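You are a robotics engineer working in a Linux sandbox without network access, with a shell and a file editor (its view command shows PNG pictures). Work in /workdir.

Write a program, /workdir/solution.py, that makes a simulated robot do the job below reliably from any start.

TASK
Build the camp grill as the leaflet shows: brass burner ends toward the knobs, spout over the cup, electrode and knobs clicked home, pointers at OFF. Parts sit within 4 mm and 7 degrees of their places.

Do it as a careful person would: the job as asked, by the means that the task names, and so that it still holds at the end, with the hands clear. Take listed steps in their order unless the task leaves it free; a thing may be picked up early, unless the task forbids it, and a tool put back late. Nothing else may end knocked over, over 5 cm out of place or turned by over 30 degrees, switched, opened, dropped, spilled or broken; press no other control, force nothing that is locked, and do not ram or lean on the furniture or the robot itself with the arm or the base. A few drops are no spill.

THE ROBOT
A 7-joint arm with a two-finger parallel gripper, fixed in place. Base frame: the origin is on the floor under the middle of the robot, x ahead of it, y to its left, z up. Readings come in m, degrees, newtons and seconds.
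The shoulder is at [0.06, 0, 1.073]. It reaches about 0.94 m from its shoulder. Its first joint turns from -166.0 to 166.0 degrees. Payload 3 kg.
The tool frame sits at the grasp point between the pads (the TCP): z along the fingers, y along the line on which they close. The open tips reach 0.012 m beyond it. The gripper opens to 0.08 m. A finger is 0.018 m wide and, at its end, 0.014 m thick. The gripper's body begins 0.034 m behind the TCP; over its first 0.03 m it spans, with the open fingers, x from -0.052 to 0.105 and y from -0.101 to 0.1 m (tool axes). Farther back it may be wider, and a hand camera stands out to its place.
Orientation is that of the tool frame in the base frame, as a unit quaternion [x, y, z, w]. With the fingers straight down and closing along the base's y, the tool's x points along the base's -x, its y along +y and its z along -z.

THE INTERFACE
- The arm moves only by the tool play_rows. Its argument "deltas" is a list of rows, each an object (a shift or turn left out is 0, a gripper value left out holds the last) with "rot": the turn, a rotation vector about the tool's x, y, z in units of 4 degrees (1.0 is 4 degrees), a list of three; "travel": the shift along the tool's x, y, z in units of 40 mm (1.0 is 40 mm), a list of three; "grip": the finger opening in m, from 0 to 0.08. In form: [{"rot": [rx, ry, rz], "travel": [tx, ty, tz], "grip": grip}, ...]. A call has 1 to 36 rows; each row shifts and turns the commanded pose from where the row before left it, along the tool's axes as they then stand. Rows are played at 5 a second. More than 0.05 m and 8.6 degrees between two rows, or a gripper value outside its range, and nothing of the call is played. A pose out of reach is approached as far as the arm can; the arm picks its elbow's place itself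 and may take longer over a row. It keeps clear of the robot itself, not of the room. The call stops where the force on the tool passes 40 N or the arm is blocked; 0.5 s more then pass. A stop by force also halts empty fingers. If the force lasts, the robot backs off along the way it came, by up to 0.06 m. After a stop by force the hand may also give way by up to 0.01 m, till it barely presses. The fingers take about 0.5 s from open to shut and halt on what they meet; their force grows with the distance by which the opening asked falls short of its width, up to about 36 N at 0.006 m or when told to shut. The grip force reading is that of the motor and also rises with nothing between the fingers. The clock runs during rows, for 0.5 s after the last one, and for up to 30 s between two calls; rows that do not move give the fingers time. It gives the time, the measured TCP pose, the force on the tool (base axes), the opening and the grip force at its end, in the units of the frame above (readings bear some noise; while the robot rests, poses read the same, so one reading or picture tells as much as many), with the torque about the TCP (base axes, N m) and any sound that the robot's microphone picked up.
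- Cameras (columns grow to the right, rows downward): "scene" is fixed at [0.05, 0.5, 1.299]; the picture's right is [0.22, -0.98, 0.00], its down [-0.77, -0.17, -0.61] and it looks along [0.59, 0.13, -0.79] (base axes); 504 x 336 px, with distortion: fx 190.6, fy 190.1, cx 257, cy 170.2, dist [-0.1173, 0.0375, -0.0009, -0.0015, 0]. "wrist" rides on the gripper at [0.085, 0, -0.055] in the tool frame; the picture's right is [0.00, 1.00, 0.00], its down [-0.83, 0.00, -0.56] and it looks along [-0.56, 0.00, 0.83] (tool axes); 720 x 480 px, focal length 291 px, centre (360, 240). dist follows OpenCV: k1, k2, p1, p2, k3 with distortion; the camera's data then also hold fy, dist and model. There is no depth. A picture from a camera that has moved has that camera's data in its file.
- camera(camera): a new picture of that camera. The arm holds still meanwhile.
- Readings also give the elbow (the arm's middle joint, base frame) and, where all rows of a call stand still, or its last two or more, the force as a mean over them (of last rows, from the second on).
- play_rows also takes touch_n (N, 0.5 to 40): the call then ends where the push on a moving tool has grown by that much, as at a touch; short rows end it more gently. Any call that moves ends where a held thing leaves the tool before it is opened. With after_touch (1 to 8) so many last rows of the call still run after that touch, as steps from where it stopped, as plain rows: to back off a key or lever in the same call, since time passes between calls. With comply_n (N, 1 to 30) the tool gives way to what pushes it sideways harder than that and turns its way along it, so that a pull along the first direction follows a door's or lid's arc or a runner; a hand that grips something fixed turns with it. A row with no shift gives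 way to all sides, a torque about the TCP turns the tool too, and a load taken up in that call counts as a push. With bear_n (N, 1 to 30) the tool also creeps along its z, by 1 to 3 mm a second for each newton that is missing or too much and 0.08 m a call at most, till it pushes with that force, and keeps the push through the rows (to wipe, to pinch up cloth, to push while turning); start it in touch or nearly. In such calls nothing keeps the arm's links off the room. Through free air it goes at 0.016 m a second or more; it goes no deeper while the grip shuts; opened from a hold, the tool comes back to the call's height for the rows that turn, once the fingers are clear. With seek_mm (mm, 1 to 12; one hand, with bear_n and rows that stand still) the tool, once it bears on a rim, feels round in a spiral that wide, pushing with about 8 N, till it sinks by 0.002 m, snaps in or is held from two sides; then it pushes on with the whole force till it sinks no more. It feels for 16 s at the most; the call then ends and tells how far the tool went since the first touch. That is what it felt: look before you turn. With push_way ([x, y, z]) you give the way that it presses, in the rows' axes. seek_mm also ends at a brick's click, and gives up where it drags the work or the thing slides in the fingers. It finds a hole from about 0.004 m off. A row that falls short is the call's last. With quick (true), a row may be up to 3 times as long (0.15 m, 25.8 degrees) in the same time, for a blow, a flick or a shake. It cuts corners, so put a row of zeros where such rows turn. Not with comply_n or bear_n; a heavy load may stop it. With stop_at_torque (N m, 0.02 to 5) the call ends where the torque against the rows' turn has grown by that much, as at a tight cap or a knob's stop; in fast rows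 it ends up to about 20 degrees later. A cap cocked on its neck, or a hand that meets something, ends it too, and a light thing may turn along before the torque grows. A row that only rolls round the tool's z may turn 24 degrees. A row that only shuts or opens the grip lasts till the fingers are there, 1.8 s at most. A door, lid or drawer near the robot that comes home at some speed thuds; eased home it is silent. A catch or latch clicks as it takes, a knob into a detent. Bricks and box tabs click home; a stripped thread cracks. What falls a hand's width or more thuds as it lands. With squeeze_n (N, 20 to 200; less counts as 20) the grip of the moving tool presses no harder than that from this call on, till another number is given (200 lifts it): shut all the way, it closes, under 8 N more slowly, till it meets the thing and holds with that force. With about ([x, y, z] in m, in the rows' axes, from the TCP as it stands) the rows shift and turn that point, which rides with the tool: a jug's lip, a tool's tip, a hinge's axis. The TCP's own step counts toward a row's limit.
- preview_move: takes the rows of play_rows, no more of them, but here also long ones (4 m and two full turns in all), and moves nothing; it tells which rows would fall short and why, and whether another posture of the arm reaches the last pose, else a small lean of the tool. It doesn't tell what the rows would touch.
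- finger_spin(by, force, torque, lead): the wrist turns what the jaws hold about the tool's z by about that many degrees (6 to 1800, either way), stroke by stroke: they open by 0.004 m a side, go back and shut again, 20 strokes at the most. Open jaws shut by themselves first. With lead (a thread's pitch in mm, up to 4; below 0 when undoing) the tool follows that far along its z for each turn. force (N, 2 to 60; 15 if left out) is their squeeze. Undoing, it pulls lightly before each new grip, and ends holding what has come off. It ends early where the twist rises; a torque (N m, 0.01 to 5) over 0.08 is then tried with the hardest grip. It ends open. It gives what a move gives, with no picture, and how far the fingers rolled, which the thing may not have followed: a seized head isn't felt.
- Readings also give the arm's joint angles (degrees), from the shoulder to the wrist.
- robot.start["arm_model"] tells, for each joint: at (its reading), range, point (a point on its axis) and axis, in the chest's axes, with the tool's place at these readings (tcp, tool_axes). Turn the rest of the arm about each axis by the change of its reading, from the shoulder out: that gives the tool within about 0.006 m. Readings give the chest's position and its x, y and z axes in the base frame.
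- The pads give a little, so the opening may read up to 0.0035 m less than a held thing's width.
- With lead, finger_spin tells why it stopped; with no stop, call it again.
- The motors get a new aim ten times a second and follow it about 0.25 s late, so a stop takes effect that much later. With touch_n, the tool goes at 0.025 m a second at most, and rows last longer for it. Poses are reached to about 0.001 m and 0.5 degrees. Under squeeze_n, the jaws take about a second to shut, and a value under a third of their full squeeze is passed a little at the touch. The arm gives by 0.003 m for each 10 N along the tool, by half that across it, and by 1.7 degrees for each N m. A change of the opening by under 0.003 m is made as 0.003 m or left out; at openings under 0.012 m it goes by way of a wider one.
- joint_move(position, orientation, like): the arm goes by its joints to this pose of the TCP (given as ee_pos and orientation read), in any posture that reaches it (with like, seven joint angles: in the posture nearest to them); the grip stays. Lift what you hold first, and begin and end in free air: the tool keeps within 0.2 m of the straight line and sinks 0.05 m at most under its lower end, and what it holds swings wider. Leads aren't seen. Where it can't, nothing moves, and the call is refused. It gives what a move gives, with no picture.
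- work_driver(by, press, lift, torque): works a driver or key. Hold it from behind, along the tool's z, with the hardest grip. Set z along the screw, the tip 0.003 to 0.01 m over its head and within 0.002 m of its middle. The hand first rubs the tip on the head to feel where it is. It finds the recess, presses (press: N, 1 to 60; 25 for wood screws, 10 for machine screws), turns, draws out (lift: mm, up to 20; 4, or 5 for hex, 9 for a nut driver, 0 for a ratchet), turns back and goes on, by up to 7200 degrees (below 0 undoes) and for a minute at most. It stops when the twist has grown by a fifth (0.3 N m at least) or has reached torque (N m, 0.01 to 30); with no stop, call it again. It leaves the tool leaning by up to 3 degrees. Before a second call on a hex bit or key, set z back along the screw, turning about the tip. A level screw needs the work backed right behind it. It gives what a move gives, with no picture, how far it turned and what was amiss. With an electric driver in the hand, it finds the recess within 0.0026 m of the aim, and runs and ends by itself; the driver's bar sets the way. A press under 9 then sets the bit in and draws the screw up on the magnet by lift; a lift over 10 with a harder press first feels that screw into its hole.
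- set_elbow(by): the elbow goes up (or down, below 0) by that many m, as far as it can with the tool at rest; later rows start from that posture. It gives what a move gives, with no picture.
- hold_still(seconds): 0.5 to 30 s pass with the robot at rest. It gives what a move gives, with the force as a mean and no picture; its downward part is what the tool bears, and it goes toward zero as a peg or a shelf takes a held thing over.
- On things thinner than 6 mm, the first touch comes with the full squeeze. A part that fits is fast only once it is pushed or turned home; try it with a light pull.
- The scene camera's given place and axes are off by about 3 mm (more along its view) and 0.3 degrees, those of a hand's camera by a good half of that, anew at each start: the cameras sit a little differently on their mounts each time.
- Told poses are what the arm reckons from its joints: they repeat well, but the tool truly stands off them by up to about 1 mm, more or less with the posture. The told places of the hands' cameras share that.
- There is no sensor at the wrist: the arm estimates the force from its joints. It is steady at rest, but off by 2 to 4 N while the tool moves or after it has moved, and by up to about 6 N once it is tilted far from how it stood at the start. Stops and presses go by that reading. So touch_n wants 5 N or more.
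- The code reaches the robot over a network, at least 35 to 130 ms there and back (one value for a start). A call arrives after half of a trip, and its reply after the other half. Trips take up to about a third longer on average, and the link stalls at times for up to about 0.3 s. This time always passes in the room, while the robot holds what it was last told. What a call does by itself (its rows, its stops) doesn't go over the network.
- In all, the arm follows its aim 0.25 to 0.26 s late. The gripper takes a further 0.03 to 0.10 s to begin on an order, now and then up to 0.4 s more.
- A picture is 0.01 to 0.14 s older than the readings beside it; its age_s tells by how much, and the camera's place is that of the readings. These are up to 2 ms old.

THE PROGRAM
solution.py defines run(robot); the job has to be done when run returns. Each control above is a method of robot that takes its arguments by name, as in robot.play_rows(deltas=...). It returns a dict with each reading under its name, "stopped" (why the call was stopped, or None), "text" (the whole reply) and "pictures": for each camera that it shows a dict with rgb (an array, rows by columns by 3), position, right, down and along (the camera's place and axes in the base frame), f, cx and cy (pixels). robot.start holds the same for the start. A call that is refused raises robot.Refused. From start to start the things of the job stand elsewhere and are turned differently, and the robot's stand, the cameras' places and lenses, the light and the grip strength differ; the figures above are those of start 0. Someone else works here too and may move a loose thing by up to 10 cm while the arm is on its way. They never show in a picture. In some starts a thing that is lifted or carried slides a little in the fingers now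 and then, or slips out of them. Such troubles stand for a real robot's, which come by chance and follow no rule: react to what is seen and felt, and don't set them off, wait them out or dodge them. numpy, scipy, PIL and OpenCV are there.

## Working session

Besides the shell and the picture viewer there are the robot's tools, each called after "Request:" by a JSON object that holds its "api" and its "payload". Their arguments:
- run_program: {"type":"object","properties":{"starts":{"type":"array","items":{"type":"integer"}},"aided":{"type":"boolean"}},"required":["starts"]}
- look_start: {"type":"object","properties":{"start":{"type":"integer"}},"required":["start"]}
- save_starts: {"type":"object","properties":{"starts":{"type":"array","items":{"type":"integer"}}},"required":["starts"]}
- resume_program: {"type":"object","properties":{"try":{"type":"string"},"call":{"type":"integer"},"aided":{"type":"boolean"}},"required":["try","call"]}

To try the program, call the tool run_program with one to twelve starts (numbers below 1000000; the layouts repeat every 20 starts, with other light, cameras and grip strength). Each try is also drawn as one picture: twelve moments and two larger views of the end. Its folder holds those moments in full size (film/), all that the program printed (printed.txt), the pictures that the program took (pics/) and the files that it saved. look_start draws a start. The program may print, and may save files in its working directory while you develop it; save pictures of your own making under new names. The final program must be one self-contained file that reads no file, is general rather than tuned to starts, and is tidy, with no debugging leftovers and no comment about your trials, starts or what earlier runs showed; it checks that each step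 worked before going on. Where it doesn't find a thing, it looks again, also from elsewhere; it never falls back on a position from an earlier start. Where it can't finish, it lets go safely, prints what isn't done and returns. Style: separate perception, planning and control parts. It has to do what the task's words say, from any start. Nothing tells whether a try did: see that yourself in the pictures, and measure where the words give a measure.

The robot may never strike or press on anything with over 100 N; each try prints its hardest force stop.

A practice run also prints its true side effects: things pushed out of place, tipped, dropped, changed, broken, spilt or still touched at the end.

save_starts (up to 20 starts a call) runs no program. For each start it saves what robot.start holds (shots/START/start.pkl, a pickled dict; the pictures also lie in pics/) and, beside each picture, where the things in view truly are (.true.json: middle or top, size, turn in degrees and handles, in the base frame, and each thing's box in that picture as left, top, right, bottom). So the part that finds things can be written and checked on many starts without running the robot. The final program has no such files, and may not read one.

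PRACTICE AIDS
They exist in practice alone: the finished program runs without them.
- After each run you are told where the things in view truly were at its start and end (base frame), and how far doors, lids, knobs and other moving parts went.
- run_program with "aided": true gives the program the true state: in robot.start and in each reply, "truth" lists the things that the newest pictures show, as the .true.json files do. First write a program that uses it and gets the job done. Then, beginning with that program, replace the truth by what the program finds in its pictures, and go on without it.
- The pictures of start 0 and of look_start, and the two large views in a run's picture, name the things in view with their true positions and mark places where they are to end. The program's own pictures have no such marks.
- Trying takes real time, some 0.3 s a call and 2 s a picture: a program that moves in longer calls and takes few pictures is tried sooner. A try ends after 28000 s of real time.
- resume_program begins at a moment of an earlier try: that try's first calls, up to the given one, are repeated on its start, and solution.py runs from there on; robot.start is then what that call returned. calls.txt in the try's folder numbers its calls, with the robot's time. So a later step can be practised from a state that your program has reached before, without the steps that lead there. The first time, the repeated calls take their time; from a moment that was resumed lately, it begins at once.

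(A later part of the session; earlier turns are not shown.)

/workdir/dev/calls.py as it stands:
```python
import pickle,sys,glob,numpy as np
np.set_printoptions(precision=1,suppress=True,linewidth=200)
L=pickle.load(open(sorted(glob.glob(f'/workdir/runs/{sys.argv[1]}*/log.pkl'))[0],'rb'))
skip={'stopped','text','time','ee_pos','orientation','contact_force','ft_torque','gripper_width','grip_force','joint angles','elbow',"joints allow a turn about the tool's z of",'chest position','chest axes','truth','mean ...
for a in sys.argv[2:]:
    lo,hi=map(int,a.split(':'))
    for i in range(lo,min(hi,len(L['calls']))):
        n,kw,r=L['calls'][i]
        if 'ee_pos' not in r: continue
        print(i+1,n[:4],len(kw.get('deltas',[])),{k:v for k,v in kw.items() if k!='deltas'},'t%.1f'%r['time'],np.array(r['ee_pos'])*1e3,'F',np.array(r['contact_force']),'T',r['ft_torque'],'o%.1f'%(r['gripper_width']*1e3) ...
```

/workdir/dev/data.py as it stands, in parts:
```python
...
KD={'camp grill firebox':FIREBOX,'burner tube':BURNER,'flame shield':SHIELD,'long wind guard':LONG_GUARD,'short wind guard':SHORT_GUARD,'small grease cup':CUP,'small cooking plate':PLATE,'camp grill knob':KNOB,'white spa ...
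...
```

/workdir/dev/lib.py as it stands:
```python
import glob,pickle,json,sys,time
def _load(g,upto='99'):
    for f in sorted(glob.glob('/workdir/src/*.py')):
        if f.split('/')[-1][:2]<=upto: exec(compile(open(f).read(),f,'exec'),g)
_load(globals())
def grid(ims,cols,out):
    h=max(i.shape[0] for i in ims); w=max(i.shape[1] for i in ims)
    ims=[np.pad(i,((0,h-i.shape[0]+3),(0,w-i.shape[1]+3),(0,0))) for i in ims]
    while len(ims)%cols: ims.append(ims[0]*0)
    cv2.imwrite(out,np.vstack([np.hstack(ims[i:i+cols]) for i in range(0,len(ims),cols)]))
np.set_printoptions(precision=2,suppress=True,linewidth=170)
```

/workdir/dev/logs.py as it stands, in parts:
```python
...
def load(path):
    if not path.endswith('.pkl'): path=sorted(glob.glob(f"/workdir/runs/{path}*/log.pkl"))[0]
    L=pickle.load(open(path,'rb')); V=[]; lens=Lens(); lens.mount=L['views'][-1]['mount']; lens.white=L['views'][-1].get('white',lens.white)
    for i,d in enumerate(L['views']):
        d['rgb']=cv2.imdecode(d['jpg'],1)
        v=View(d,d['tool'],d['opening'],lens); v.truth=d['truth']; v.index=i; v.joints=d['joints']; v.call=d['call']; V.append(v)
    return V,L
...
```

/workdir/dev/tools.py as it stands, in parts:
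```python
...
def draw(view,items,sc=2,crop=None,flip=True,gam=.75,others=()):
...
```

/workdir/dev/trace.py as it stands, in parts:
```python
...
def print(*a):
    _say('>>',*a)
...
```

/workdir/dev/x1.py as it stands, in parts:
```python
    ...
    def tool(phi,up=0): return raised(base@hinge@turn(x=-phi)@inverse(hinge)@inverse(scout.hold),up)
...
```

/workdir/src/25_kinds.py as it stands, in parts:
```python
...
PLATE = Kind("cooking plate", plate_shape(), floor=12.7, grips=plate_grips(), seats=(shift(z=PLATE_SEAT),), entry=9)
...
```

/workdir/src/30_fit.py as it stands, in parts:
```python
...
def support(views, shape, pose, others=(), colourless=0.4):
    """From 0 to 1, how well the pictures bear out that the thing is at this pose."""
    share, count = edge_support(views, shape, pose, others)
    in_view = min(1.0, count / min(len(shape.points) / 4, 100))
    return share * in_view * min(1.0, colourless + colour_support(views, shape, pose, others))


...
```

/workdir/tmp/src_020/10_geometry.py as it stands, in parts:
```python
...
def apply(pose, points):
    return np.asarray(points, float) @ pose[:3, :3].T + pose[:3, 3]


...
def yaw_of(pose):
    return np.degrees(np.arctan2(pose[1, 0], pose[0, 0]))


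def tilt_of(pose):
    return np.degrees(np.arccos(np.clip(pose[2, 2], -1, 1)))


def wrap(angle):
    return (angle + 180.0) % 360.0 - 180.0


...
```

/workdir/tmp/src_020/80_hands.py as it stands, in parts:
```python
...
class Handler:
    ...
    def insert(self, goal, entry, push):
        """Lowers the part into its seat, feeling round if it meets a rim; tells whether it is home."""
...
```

```bash
cd /workdir && tail -22 runs/021_start10/trace.txt | cut -c1-190; grep -n moved runs/021_start10/trace.txt; python3 dev/calls.py 021_start10 735:752 | cut -c1-200; cd dev;  python3 ov.py 021_start10 3 .8 - 100 101 102 103 104 105
```

```text
[719|v118] plan cooking plate ('0.9 o18.0 w4.0', array([-20., -86.,  26.]), 'h132', 'p0', None, ('firebox', 0, 0))
[724|v119] refit cooking plate 0.77 [-0.  -0.3  0.1  0.   0.  -0.1] z743.6
[724|v119] plan cooking plate ('0.9 o18.0 w4.0', array([-20., -86.,  26.]), 'h132', 'p0', None, ('firebox', 0, 0))
[728|v120] refit cooking plate 0.73 [0.5 0.  0.4 0.  0.1 0.1] z743.9
[728|v120] plan cooking plate ('0.9 o18.0 w4.0', array([-20., -86.,  26.]), 'h132', 'p0', None, ('firebox', 0, 0))
[731|v120] sink 6 err [0.2 0.8 6.3] [-0.  -0.1 -0.3] F [-2.4  0.7 -0.4] None
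[732|v120] sink -4 err [ 0.5 -0.3 -2.3] [-0.  -0.1  0.3] F [-1.3  0.5  0.3] stopped in row 7: the force on
[735|v120] closed o3.9 F [-1.9  0.6 -0.9]
[736|v120] swing True 40 [ -1.   16.4  60.3 -40.1  -0.1   0. ] o4.3 F [-2.7  0.7 -6.1] None
[739|v121] hold 0.56 [-0.1 -0.6 -2.7  1.4  1.7 -0.1] o4.3 F [-2.1 -0.8 -5.2]
[743|v122] hold 0.67 [ 0.   0.  -0.5 -0.4 -3.7 -0. ] o4.3 F [-1.7  0.7 -4.8]
[748|v122] sink 19 err [-0.3  0.1 19.4] [-0.1  0.4 -0.1] F [-2.  -0.2 -4.7] None
[750|v123] hold 0.79 [-0. -0.  0. -0. -0. -0.] o4.3 F [-2.1 -0.1 -4.7]
[751|v123] swing False 40 [  1.2  15.5  64.1 -39.5   0.3   0.6] o3.9 F [-4.2 -3.6 -2.3] stopped in row 3: the force on
[752|v123] sink -5 err [ 34.8  25.8 108.6] [-36.5  -0.2  -2.4] F [-3.6 -4.8 -2.3] stopped in row 4: the force on
[753|v123] lower False short 71.7 clicks 3
[754|v123] swing True 40 [  4.5  -7.5  29.7 -17.5  -1.2  -0.7] o4.3 F [-3.3 -1.5  0.7] stopped in row 2: the force on
[757|v123] >> the arm was stopped on its way
[761|v123] swing False 40 [ 0.2  1.3 11.1  0.1 -0.  -0.3] o3.9 F [-1.5 -0.7 -2.1] stopped in row 18: the force o
[763|v123] sink -8 err [-0.2  0.2 11.1] [0.2 0.1 0.3] F [-1.8  0.2 -2.6] stopped in row 4: the force on
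[766|v123] >> not done: cooking plate, short wind guard, long wind guard
[766|v123] cpu 119
736 play 16 {'touch_n': 14} t1143.6 [206.8 567.4 878.4] F [-2.7  0.7 -6.1] T [-0.07, 0.15, -0.06] o4.3 g 24.2  {'stops so far': '1, the hardest at 40 N'}
737 play 6 {} t1145.4 [206.8 566.1 908. ] F [-2.   0.  -5.4] T [-0.05, 0.35, 0.05] o4.3 g 24.0  {'stops so far': '1, the hardest at 40 N'}
738 hold 0 {'seconds': 0.5} t1146.5 [207.5 566.7 908.4] F [-2.1 -0.8 -5.2] T [0.03, 0.3, 0.03] o4.3 g 23.3  {'stops so far': '1, the hardest at 40 N'}
741 play 21 {} t1151.8 [511.8 436.4 981.4] F [-1.8  0.8 -4.8] T [-0.2, 0.26, 0.23] o4.3 g 24.0  {'stops so far': '1, the hardest at 40 N'}
742 hold 0 {'seconds': 0.5} t1152.8 [511.9 436.5 981.5] F [-1.7  0.7 -4.8] T [-0.2, 0.29, 0.22] o4.3 g 24.1  {'stops so far': '1, the hardest at 40 N'}
745 play 7 {} t1155.4 [430.9 363.1 981.2] F [-1.8  0.3 -5.9] T [-0.24, 0.46, 0.24] o4.3 g 24.2  {'stops so far': '1, the hardest at 40 N'}
746 set_ 0 {'by': 0.25} t1156.3 [430.8 363.3 981.1] F [-1.6  0.1 -5.8] T [-0.22, 0.48, 0.21] o4.3 g 24.1  {'out of reach, approached as far as the arm can': 'row 1', 'stops so far': '1, the hardest at
747 play 7 {'touch_n': 7} t1158.3 [430.8 364.1 969.3] F [-1.3 -0.3 -4.7] T [-0.04, 0.34, 0.25] o4.3 g 23.8  {'stops so far': '1, the hardest at 40 N'}
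748 play 7 {'touch_n': 7} t1160.3 [430.3 363.5 961.9] F [-2.  -0.2 -4.7] T [0.05, 0.22, 0.21] o4.3 g 23.9  {'stops so far': '1, the hardest at 40 N'}
749 hold 0 {'seconds': 0.5} t1161.4 [430.3 363.5 962. ] F [-2.1 -0.1 -4.7] T [0.06, 0.22, 0.22] o4.3 g 24.0  {'stops so far': '1, the hardest at 40 N'}
751 play 18 {'touch_n': 14} t1163.3 [430.6 360.5 949.1] F [-4.2 -3.6 -2.3] T [0.21, 0.39, 0.12] o3.9 g 24.1 stopped in row 3: the force on the tool changed by as much as was asked; the commanded pose 
752 play 23 {'touch_n': 7} t1164.7 [427.3 355.7 943.2] F [-3.6 -4.8 -2.3] T [-0.04, 0.36, 0.29] o4.3 g 23.8 stopped in row 4: the force on the tool changed by as much as was asked; the commanded pose 
```

View /workdir/tmp/a.png

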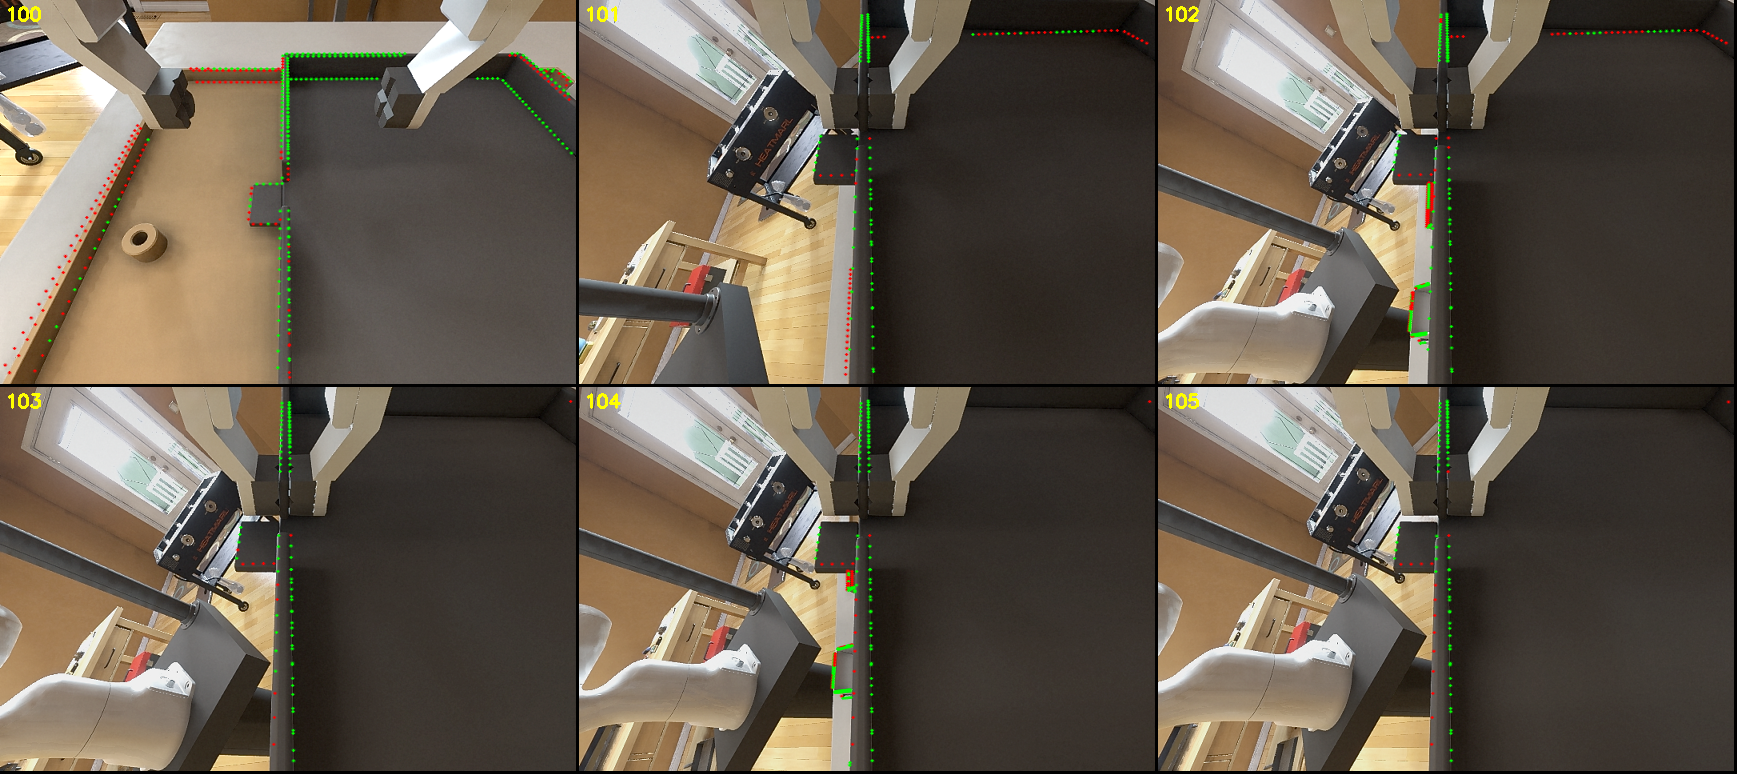

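```bash
cd /workdir && python3 - <<'E'
import pickle,numpy as np
for run in ('021_start10','021_start4'):
  L=pickle.load(open(f'runs/{run}/log.pkl','rb')); last=None
  for i,(n,kw,r) in enumerate(L['calls']):
    for t in r.get('truth') or []:
        if 'firebox' in t['name']:
            k=(tuple(t['centre']),t['yaw'])
            if k!=last: print(run,i+1,n,k); last=k
        if 'cooking' in t['name'] and t['tilt']>3 and n=='camera': print('   plate',i+1,t['centre'],t['yaw'],t['tilt'],[k for k in t if k not in('name','centre','yaw','tilt')][:0])
print(t)
E
awk '/plan cooking plate/{f=1} f' runs/021_start4/trace.txt | cut -c1-170 | grep -v "plan " | awk 'NR<=90' | grep -v "sink [0-9]"
```

```text
021_start10 1 play_rows ((0.475, 0.339, 0.781), -48.0)
   plate 597 [0.288, 0.61, 0.85] -45.0 41 []
   plate 601 [0.562, 0.456, 0.921] -51.0 43 []
   plate 607 [0.48, 0.381, 0.903] -51.0 43 []
   plate 616 [0.563, 0.455, 0.922] -48.0 42 []
   plate 622 [0.481, 0.381, 0.903] -48.0 42 []
   plate 633 [0.564, 0.454, 0.923] -49.0 42 []
   plate 639 [0.482, 0.381, 0.902] -49.0 42 []
   plate 649 [0.563, 0.453, 0.922] -49.0 42 []
   plate 655 [0.481, 0.379, 0.902] -50.0 42 []
021_start10 660 play_rows ((0.475, 0.34, 0.781), -49.0)
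   plate 701 [0.257, 0.578, 0.836] -46.0 66 []
   plate 739 [0.259, 0.587, 0.849] -48.0 41 []
   plate 743 [0.562, 0.455, 0.921] -50.0 43 []
   plate 750 [0.482, 0.383, 0.903] -47.0 42 []
021_start10 757 play_rows ((0.501, 0.362, 0.781), -55.0)
021_start4 1 play_rows ((0.402, 0.337, 0.781), -45.0)
   plate 446 [0.163, 0.665, 0.841] 133.0 40 []
   plate 451 [0.31, 0.283, 0.919] -44.0 40 []
   plate 458 [0.374, 0.345, 0.895] -45.0 40 []
{'name': 'camp grill plate tray', 'centre': [0.188, 0.577, 0.751], 'size': [0.27, 0.33, 0.022], 'yaw': -45.0, 'tilt': 0, 'foot_top_z': [0.74, 0.762]}
[431|v74] refit cooking plate 0.74 [-0.5  0.1 -0.1  0.  -0.  -0.1] z744.9
[435|v75] refit cooking plate 0.72 [ 0.1  0.1  0.2  0.  -0.  -0. ] z745.0
[439|v75] sink -4 err [-0.2  0.7 -1.5] [ 0.2 -0.1  0.1] F [2.4 0.4 5.2] None
[442|v75] closed o3.9 F [1.8 0.9 1.4]
[443|v75] swing True -40 [ -0.9 -17.1  59.1  39.7  -0.   -0.1] o3.9 F [ 0.   1.5 -3.6] None
[446|v76] hold 0.64 [-1.4 -0.4 -0.2 -0.2  0.1 -0. ] o3.9 F [ 1.6  0.3 -7.3]
[449|v76] q [ 26 -11  35 147 126  -6 -21]
[451|v77] hold 0.62 [ 2.9  0.3 -0.5 -0.1 -0.2 -0.2] o3.9 F [ 1.  -0.7 -5.7]
[454|v77] q [-53 -10 112 138 100  -2   6]
[458|v78] hold 0.75 [-0.   0.  -0.1 -0.  -0.   0. ] o3.9 F [ 0.7 -1.4 -4.2]
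[459|v78] swing False -40 [-0.5 -0.4  1.1  0.2 -0.1  0.3] o3.9 F [ 1.3  5.6 -1.3] None
[461|v78] sink -5 err [-1.   0.4  1.7] [-0.1 -0.2 -0.3] F [-0.1  4.8 -4.5] stopped in row 4: the force on
[461|v78] lower True short 1.7 clicks 3
[466|v79] refit cooking plate 0.65 [-1.4  1.2  0.3  0.  -0.   0.4] z814.9
[466|v79] >> cooking plate in place
[466|v79] seat cooking plate [-1.8  0.7  1.8]
[469|v79] q [-146  -27  158  111   -1   37   61]
[471|v80] refit short wind guard 0.81 [-0.1 -0.1 -0.7 -0.   0.  -0.1] z744.4
[474|v80] q [-141  -43  155   97   10   37   58]
[476|v81] refit short wind guard 0.81 [ 0.3  0.4 -0.3 -0.  -0.  -0.1] z744.0
[483|v81] closed o2.1 F [ 0.1  1.6 -0.2]
[486|v82] hold 0.88 [-0.4  0.  -0.5  0.1  0.3  0.1] o2.1 F [-0.1  1.1 -0.4]
[489|v82] q [-79  -5 142 142   0  22  18]
[491|v83] hold 0.86 [ 0.  -0.   0.1 -0.1  0.1  0. ] o2.1 F [0.7 0.9 0. ]
[491|v83] refit firebox 0.61 [ 1.5 -3.1 -0.3 -0.  -0.  -1.3] z739.5
[494|v83] q [-79  -7 142 141   0  22  20]
[498|v84] hold 0.81 [ 0.   0.  -0.3 -0.  -0.2 -0. ] o2.1 F [ 1.6  0.9 -0.9]
[498|v84] refit firebox 0.68 [ 0.   0.2 -0.2 -0.   0.   0.1] z739.3
[499|v84] guide [ 1.7  0.1 16.1  0.   2.5 -0.1] F [1.  1.  4.7] stopped in row 13: the force o
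[501|v84] sink -5 err [-0.4 -0.2 21.4] [-0.1  0.3  0. ] F [0.9 0.7 0.4] stopped in row 2: the force on
[502|v84] lower False short 7.9 clicks 3
[506|v84] q [-58 -10 122 141  11  22  11]
[508|v85] hold 0.73 [-1.   0.   1.4 -0.1 -7.4  0.1] o2.1 F [1.  0.7 0.7]
[508|v85] refit firebox 0.66 [-0.1 -0.3  0.3  0.  -0.  -0.1] z739.5
[511|v85] q [-60 -12 123 136  14  34   8]
[515|v86] hold 0.81 [-0.   0.   0.   0.1 -0.  -0. ] o2.1 F [ 0.9  0.4 -1.9]
[515|v86] refit firebox 0.69 [ 0.1  1.  -0.4 -0.   0.1  0.1] z739.1
[516|v86] guide [ 3.6 -0.  16.8  0.4  2.7  0.1] F [ 1.4  0.8 -0.1] stopped in row 14: the force o
[518|v86] sink -5 err [-0.   0.9 21.9] [ 0.4  0.  -0.2] F [1.4 0.8 0.5] stopped in row 2: the force on
[519|v86] lower True short 0.2 clicks 3
[524|v87] refit firebox 0.68 [-0.4  0.7  0.  -0.  -0.   0.5] z739.1
[524|v87] refit short wind guard 0.77 [ 2.2 -0.1 -0.4  0.7 -2.4 -0.1] z798.7
[524|v87] >> short wind guard in place
[524|v87] seat short wind guard [-1.5 -2.3 -0.3]
[527|v87] q [-141  -30  158  107    0   40   65]
[529|v88] refit short wind guard 0.67 [ 0.2  0.2  0.1  0.  -0.  -0.3] z744.5
[532|v88] q [-137  -46  154   92   11   41   62]
[534|v89] refit short wind guard 0.74 [ 0.2  0.4 -0.4 -0.  -0.1 -0.1] z744.2
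[541|v89] closed o2.1 F [ 1.1  1.9 -0.2]
[544|v90] hold 0.89 [ 0.1  0.  -0.3  0.  -0.   0.1] o2.1 F [ 0.3  1.5 -0.4]
[547|v90] q [-107   -1  140  143    6   25  -16]
[549|v91] hold 0.88 [ 0.1 -0.  -0.   0.   0.1  0. ] o2.1 F [ 1.7  0.  -1. ]
[549|v91] refit firebox 0.54 [-0.5  1.9 -0.7 -0.  -0.1  0.5] z738.4
[549|v91] q [-107   -1  140  143    6   25  -16]
[553|v92] hold 0.91 [ 0.1  0.  -0.1  0.1  0.  -0. ] o2.1 F [ 2.1  1.1 -0.2]
[553|v92] refit firebox 0.66 [-0.4 -0.5  0.5  0.1  0.   0.3] z739.0
[554|v92] guide [ 0.3  0.1  0.2  0.2 -0.1 -0. ] F [ 2.2 -0.8 -0.2] None
[556|v92] sink -5 err [ 0.2 -0.1  1.5] [ 0.2 -0.2 -0.2] F [ 0.  -0.1  0.2] stopped in row 5: the force on
[556|v92] lower True short 1.5 clicks 3
[561|v93] refit firebox 0.68 [-0.2  0.1 -0.1  0.   0.  -0. ] z738.8
[561|v93] refit short wind guard 0.88 [ 0.3 -0.1  0.1 -0.   0.  -0.3] z800.7
[561|v93] >> short wind guard in place
[561|v93] seat short wind guard [ 0.5 -0.6  1.7]
[564|v93] q [-79 -33 148 105  38  48 -88]
[566|v94] refit long wind guard 0.84 [ 0.3 -0.  -0.   0.   0.  -0.1] z743.8
[569|v94] q [-92 -46 158  89  37  47 -88]
[571|v95] refit long wind guard 0.76 [-1.2  0.1 -0.2  0.   0.   0.1] z743.6
[578|v95] closed o2.2 F [ 0.6 -1.4  0.3]
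[581|v96] hold 0.87 [-0.3  0.1 -0.3  0.  -0.2 -0. ] o2.2 F [ 1.   0.6 -1.1]
[584|v96] q [ -96  -22  138  115   33   53 -112]
[586|v97] hold 0.78 [-0.1  0.   0.1 -0.  -0.1  0. ] o2.2 F [ 0.8 -0.1  0.3]
[586|v97] refit firebox 0.76 [ 2.6 -1.6 -0.1  0.  -0.   0.2] z738.7
[586|v97] q [ -96  -22  138  115   33   53 -112]
[590|v98] hold 0.92 [-0.1  0.   0.2  0.  -0.1 -0. ] o2.2 F [ 1.2  0.3 -0.9]
[590|v98] refit firebox 0.56 [-0.6  0.7  0.3 -0.   0.   0.4] z739.0
[591|v98] guide [-0.9  0.3 -0.  -0.2  0.5 -0.2] F [ 1.3  3.4 -0.4] None
[593|v98] sink -5 err [-0.4  0.4  1.5] [ 0.3 -0.3  0.1] F [1.7 3.7 0.2] stopped in row 5: the force on
[593|v98] lower True short 1.5 clicks 3
```

```bash
cd /workdir/dev && python3 - <<'E'
from data import *
from tools import *
V,L=load('021_start10'); ims=[]
for i in (101,):
    v=V[i]; n,hold,before=L['views'][i]['load']
    for h in (before,hold):
        im=draw(v,[(PLATE.shape,v.tool@h)],2,gam=.45); ims.append(im[:480,440:])
    print(support([v],PLATE.shape,v.tool@before),support([v],PLATE.shape,v.tool@hold))
grid(ims,1,'/workdir/tmp/a.png')
E
```

```text
0.3405601964414702 0.6785042107300429
```

View /workdir/tmp/a.png

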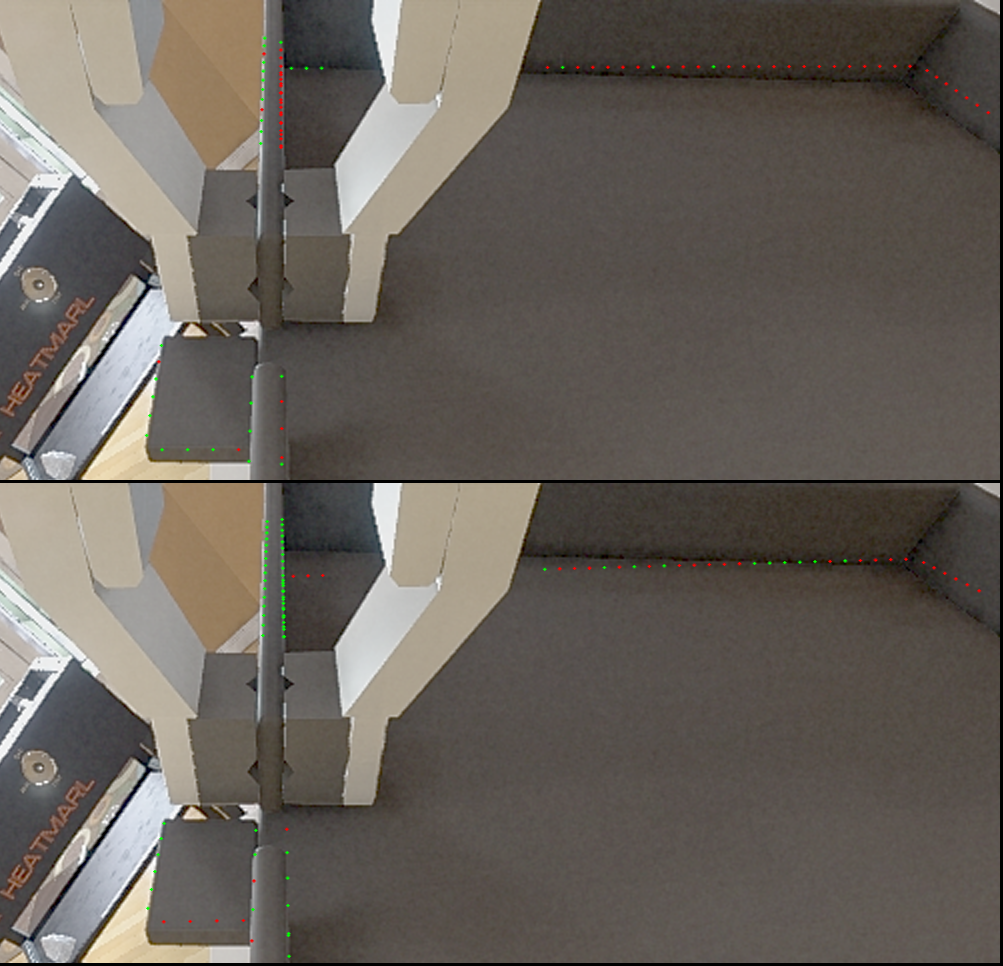

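```bash
cd /workdir && cat > tmp/h1.py <<'E'
import sys; sys.path.insert(0,'dev')
from data import *
import os
KN={k.name:k for k in KD.values()}
S=[]
for f in sorted(glob.glob('runs/*/log.pkl')):
    if int(f[5:8])<12: continue
    L=pickle.load(open(f,'rb'))
    if not isinstance(L,dict): continue
    first=None
    for i,d in enumerate(L['views']):
        if 'load' not in d or not d['truth']: first=None; continue
        n,hold,before=d['load']
        new=first is None
        if new: first=before; w=[c[2]['gripper_width']*1e3 for c in L['calls'][:d['call']] if 'squeeze_n' in c[1]]; w0=w[-1] if w else d['opening']
        k=KN[n]; mid=apply(d['tool']@hold,k.shape.middle)
        T=[t for t in d['truth'] if KD.get(t['name']) is k and np.linalg.norm(np.array(t['centre'])*1e3-mid)<60]
        if T: S.append(dict(run=f[5:-8],i=i,d={a:d[a] for a in('jpg','f','cx','cy','tool','opening','mount','white')},kind=n,hold=hold,before=before,first=first,new=new,w0=w0,t=min(T,key=lambda t:np.linalg.norm(np.array(t['centre'])*1e3-mid))))
pickle.dump(S,open('tmp/held.pkl','wb'))
import collections; print(collections.Counter(s['kind'] for s in S))
for s in S:
    if s['kind']=='cooking plate':
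        p=s['d']['tool']@s['hold']; q=s['d']['tool']@s['first']; t=s['t']
        print(s['run'],s['i'],'o%.1f'%s['d']['opening'],'est',np.array(t['centre'])*1e3-apply(p,PLATE.shape.middle),'%.0f %.0f'%(wrap(t['yaw']-yaw_of(p)),t['tilt']-tilt_of(p)),'| as taken',np.array(t['centre'])*1e3-apply(q,PLATE.shape.middle),'%.0f %.0f'%(wrap(t['yaw']-yaw_of(q)),t['tilt']-tilt_of(q)), 'tilt',t['tilt'])
E
python3 tmp/h1.py
```

```text
Counter({'knob': 50, 'burner': 49, 'cooking plate': 47, 'electrode': 46, 'flame shield': 46, 'short wind guard': 38, 'grease cup': 27, 'long wind guard': 11})
016_start6 71 o6.4 est [ -2.93  -0.71 -11.87] 1 5 | as taken [ -2.29  -1.51 -13.06] 0 10 tilt 10
016_start6 77 o6.2 est [ -3.31  -2.69 -12.68] 0 9 | as taken [ -1.94  -2.14 -13.97] 0 10 tilt 10
016_start6 95 o4.4 est [ 0.11 -0.45  2.88] -0 -1 | as taken [-0.27 -0.62  1.46] -0 -2 tilt 2
016_start6 96 o5.1 est [-2.08  2.    1.17] 0 -5 | as taken [ 0.35  0.96 -3.86] 0 3 tilt 4
016_start6 97 o5.7 est [-2.23  2.18 -1.01] 0 -3 | as taken [ 0.45  1.38 -6.08] 0 5 tilt 6
016_start6 98 o6.4 est [-5.01 -0.72  0.85] 0 13 | as taken [-2.51  1.72 -8.51] 0 1 tilt 16
016_start6 99 o6.4 est [-5.56 -1.26 -0.45] 0 13 | as taken [-3.08  1.26 -9.85] -0 1 tilt 16
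016_start6 100 o6.4 est [-4.11 -3.87 -0.73] 0 14 | as taken [ -3.67  -0.54 -10.22] 0 2 tilt 17
016_start6 101 o6.6 est [-1.11 -4.79 -0.57] 0 13 | as taken [ -2.56  -1.67 -10.11] 0 1 tilt 16
016_start6 102 o6.6 est [-1.62 -5.75 -2.16] 0 14 | as taken [ -3.16  -2.69 -11.78] 0 1 tilt 16
016_start6 103 o6.6 est [-4.29 -3.98 -2.14] 1 13 | as taken [ -4.17  -0.57 -11.89] 1 1 tilt 16
016_start6 104 o6.4 est [  6.54 -12.11 -12.95] 9 16 | as taken [  9.37 -11.83 -22.81] 9 -1 tilt 16
016_start6 105 o7.5 est [  7.01 -14.46 -11.52] 11 4 | as taken [  9.99 -14.14 -21.47] 11 -12 tilt 5
016_start6 106 o7.9 est [  8.55 -12.17  -7.08] 10 10 | as taken [ 11.42 -12.48 -30.06] 10 -6 tilt 11
016_start6 107 o7.5 est [  7.95 -13.43  -3.41] 11 9 | as taken [ 10.79 -13.57 -26.31] 11 -9 tilt 9
016_start6 114 o4.4 est [-1.11  0.86  3.38] -0 1 | as taken [-1.36  0.31 -2.53] -0 1 tilt 5
016_start6 115 o4.8 est [-1.11  0.34  0.66] 0 3 | as taken [-1.62  0.36 -5.06] 0 2 tilt 3
016_start6 116 o5.7 est [-3.35  0.27 -4.79] 0 5 | as taken [ -2.83   0.36 -10.18] 0 6 tilt 7
016_start6 117 o6.4 est [-3.   -3.45 -7.72] -1 5 | as taken [ -3.9   -2.91 -13.28] -1 3 tilt 18
016_start6 118 o6.6 est [ -4.7   -6.14 -15.33] -0 4 | as taken [ -3.84  -3.97 -14.33] -1 3 tilt 18
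016_start6 119 o6.6 est [ -1.54  -8.47 -14.21] 0 8 | as taken [ -1.7   -5.5  -14.28] -0 3 tilt 18
016_start6 120 o6.6 est [  3.06  -7.17 -13.85] 0 9 | as taken [  1.24  -4.85 -14.04] -0 3 tilt 18
016_start6 121 o6.6 est [  3.8   -8.01 -13.65] 0 8 | as taken [  1.97  -5.77 -13.94] -0 3 tilt 18
016_start6 122 o6.6 est [ -1.8   -8.27 -14.13] 1 8 | as taken [ -2.    -5.31 -14.44] 0 3 tilt 18
016_start6 123 o7.3 est [-14.39   6.49  -8.88] 6 13 | as taken [-11.42   6.7   -9.06] 6 6 tilt 14
016_start6 124 o9.2 est [-13.66  -5.73 -32.98] -0 25 | as taken [-11.19  -4.31 -34.69] 0 18 tilt 25
018_start6 3 o4.0 est [1.59 0.69 1.32] 0 1 | as taken [ 0.03 -0.21 -0.79] -0 2 tilt 41
018_start6 4 o4.0 est [-1.39 -0.62  0.98] 0 0 | as taken [ 0.06  0.07 -0.81] -0 1 tilt 40
018_start6 5 o4.0 est [-1.22 -0.35  0.94] 0 -0 | as taken [ 0.18  0.29 -0.83] -0 1 tilt 40
020_start1 67 o3.9 est [0.22 2.41 1.13] 2 -0 | as taken [-1.04  0.59 -0.85] 0 0 tilt 40
020_start1 68 o3.9 est [-0.52  1.87  1.69] 2 -0 | as taken [-1.8   0.16 -0.31] 0 0 tilt 40
020_start1 69 o3.9 est [0.44 1.6  1.09] 1 -0 | as taken [-0.79 -0.03 -0.88] 0 0 tilt 40
021_start10 101 o4.3 est [-3.8  -2.9  -4.11] -3 2 | as taken [-1.02 -0.59 -1.09] -0 1 tilt 41
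021_start10 102 o4.3 est [-4.4  -2.35 -4.13] -3 3 | as taken [-1.11 -0.44 -1.13] 0 1 tilt 43
021_start10 103 o4.3 est [-3.12 -2.6  -3.15] 2 2 | as taken [-0.98 -0.62 -1.11] 0 1 tilt 43
021_start10 104 o3.9 est [-2.87 -2.86 -3.58] 0 2 | as taken [-1.1  -0.67 -1.63] -2 1 tilt 42
021_start10 105 o3.9 est [-3.47 -3.57 -3.67] 0 2 | as taken [-1.73 -1.43 -1.77] -2 1 tilt 42
021_start10 106 o3.9 est [-2.95 -3.48 -4.42] -1 2 | as taken [-1.2  -1.49 -2.5 ] -2 1 tilt 42
021_start10 107 o3.9 est [-3.31 -3.75 -3.85] -1 2 | as taken [-1.59 -1.79 -1.99] -3 1 tilt 42
021_start10 108 o3.9 est [-3.4  -4.6  -4.49] -1 2 | as taken [-1.68 -2.6  -2.64] -3 1 tilt 42
021_start10 109 o4.3 est [-3.11 -4.31 -4.74] -2 2 | as taken [-1.37 -2.3  -2.88] -4 1 tilt 42
021_start10 121 o4.3 est [-4.25 -3.9  -5.46] -1 2 | as taken [-1.28 -1.2  -2.04] 0 1 tilt 41
021_start10 122 o4.3 est [-3.6  -3.53 -3.94] 1 2 | as taken [-1.39 -1.21 -1.59] -0 2 tilt 43
021_start10 123 o4.3 est [-2.81 -3.59 -3.55] 1 2 | as taken [-0.85 -1.07 -1.26] -0 1 tilt 42
021_start4 76 o3.9 est [-0.47 -0.48  0.82] 0 -0 | as taken [-1.26  0.64  0.49] 0 0 tilt 40
021_start4 77 o3.9 est [ 0.95 -1.22 -0.24] 0 0 | as taken [ 0.09 -0.52 -0.18] 1 0 tilt 40
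021_start4 78 o3.9 est [ 0.51 -0.72 -0.1 ] -0 0 | as taken [-0.33 -0.03 -0.01] -0 0 tilt 40
```

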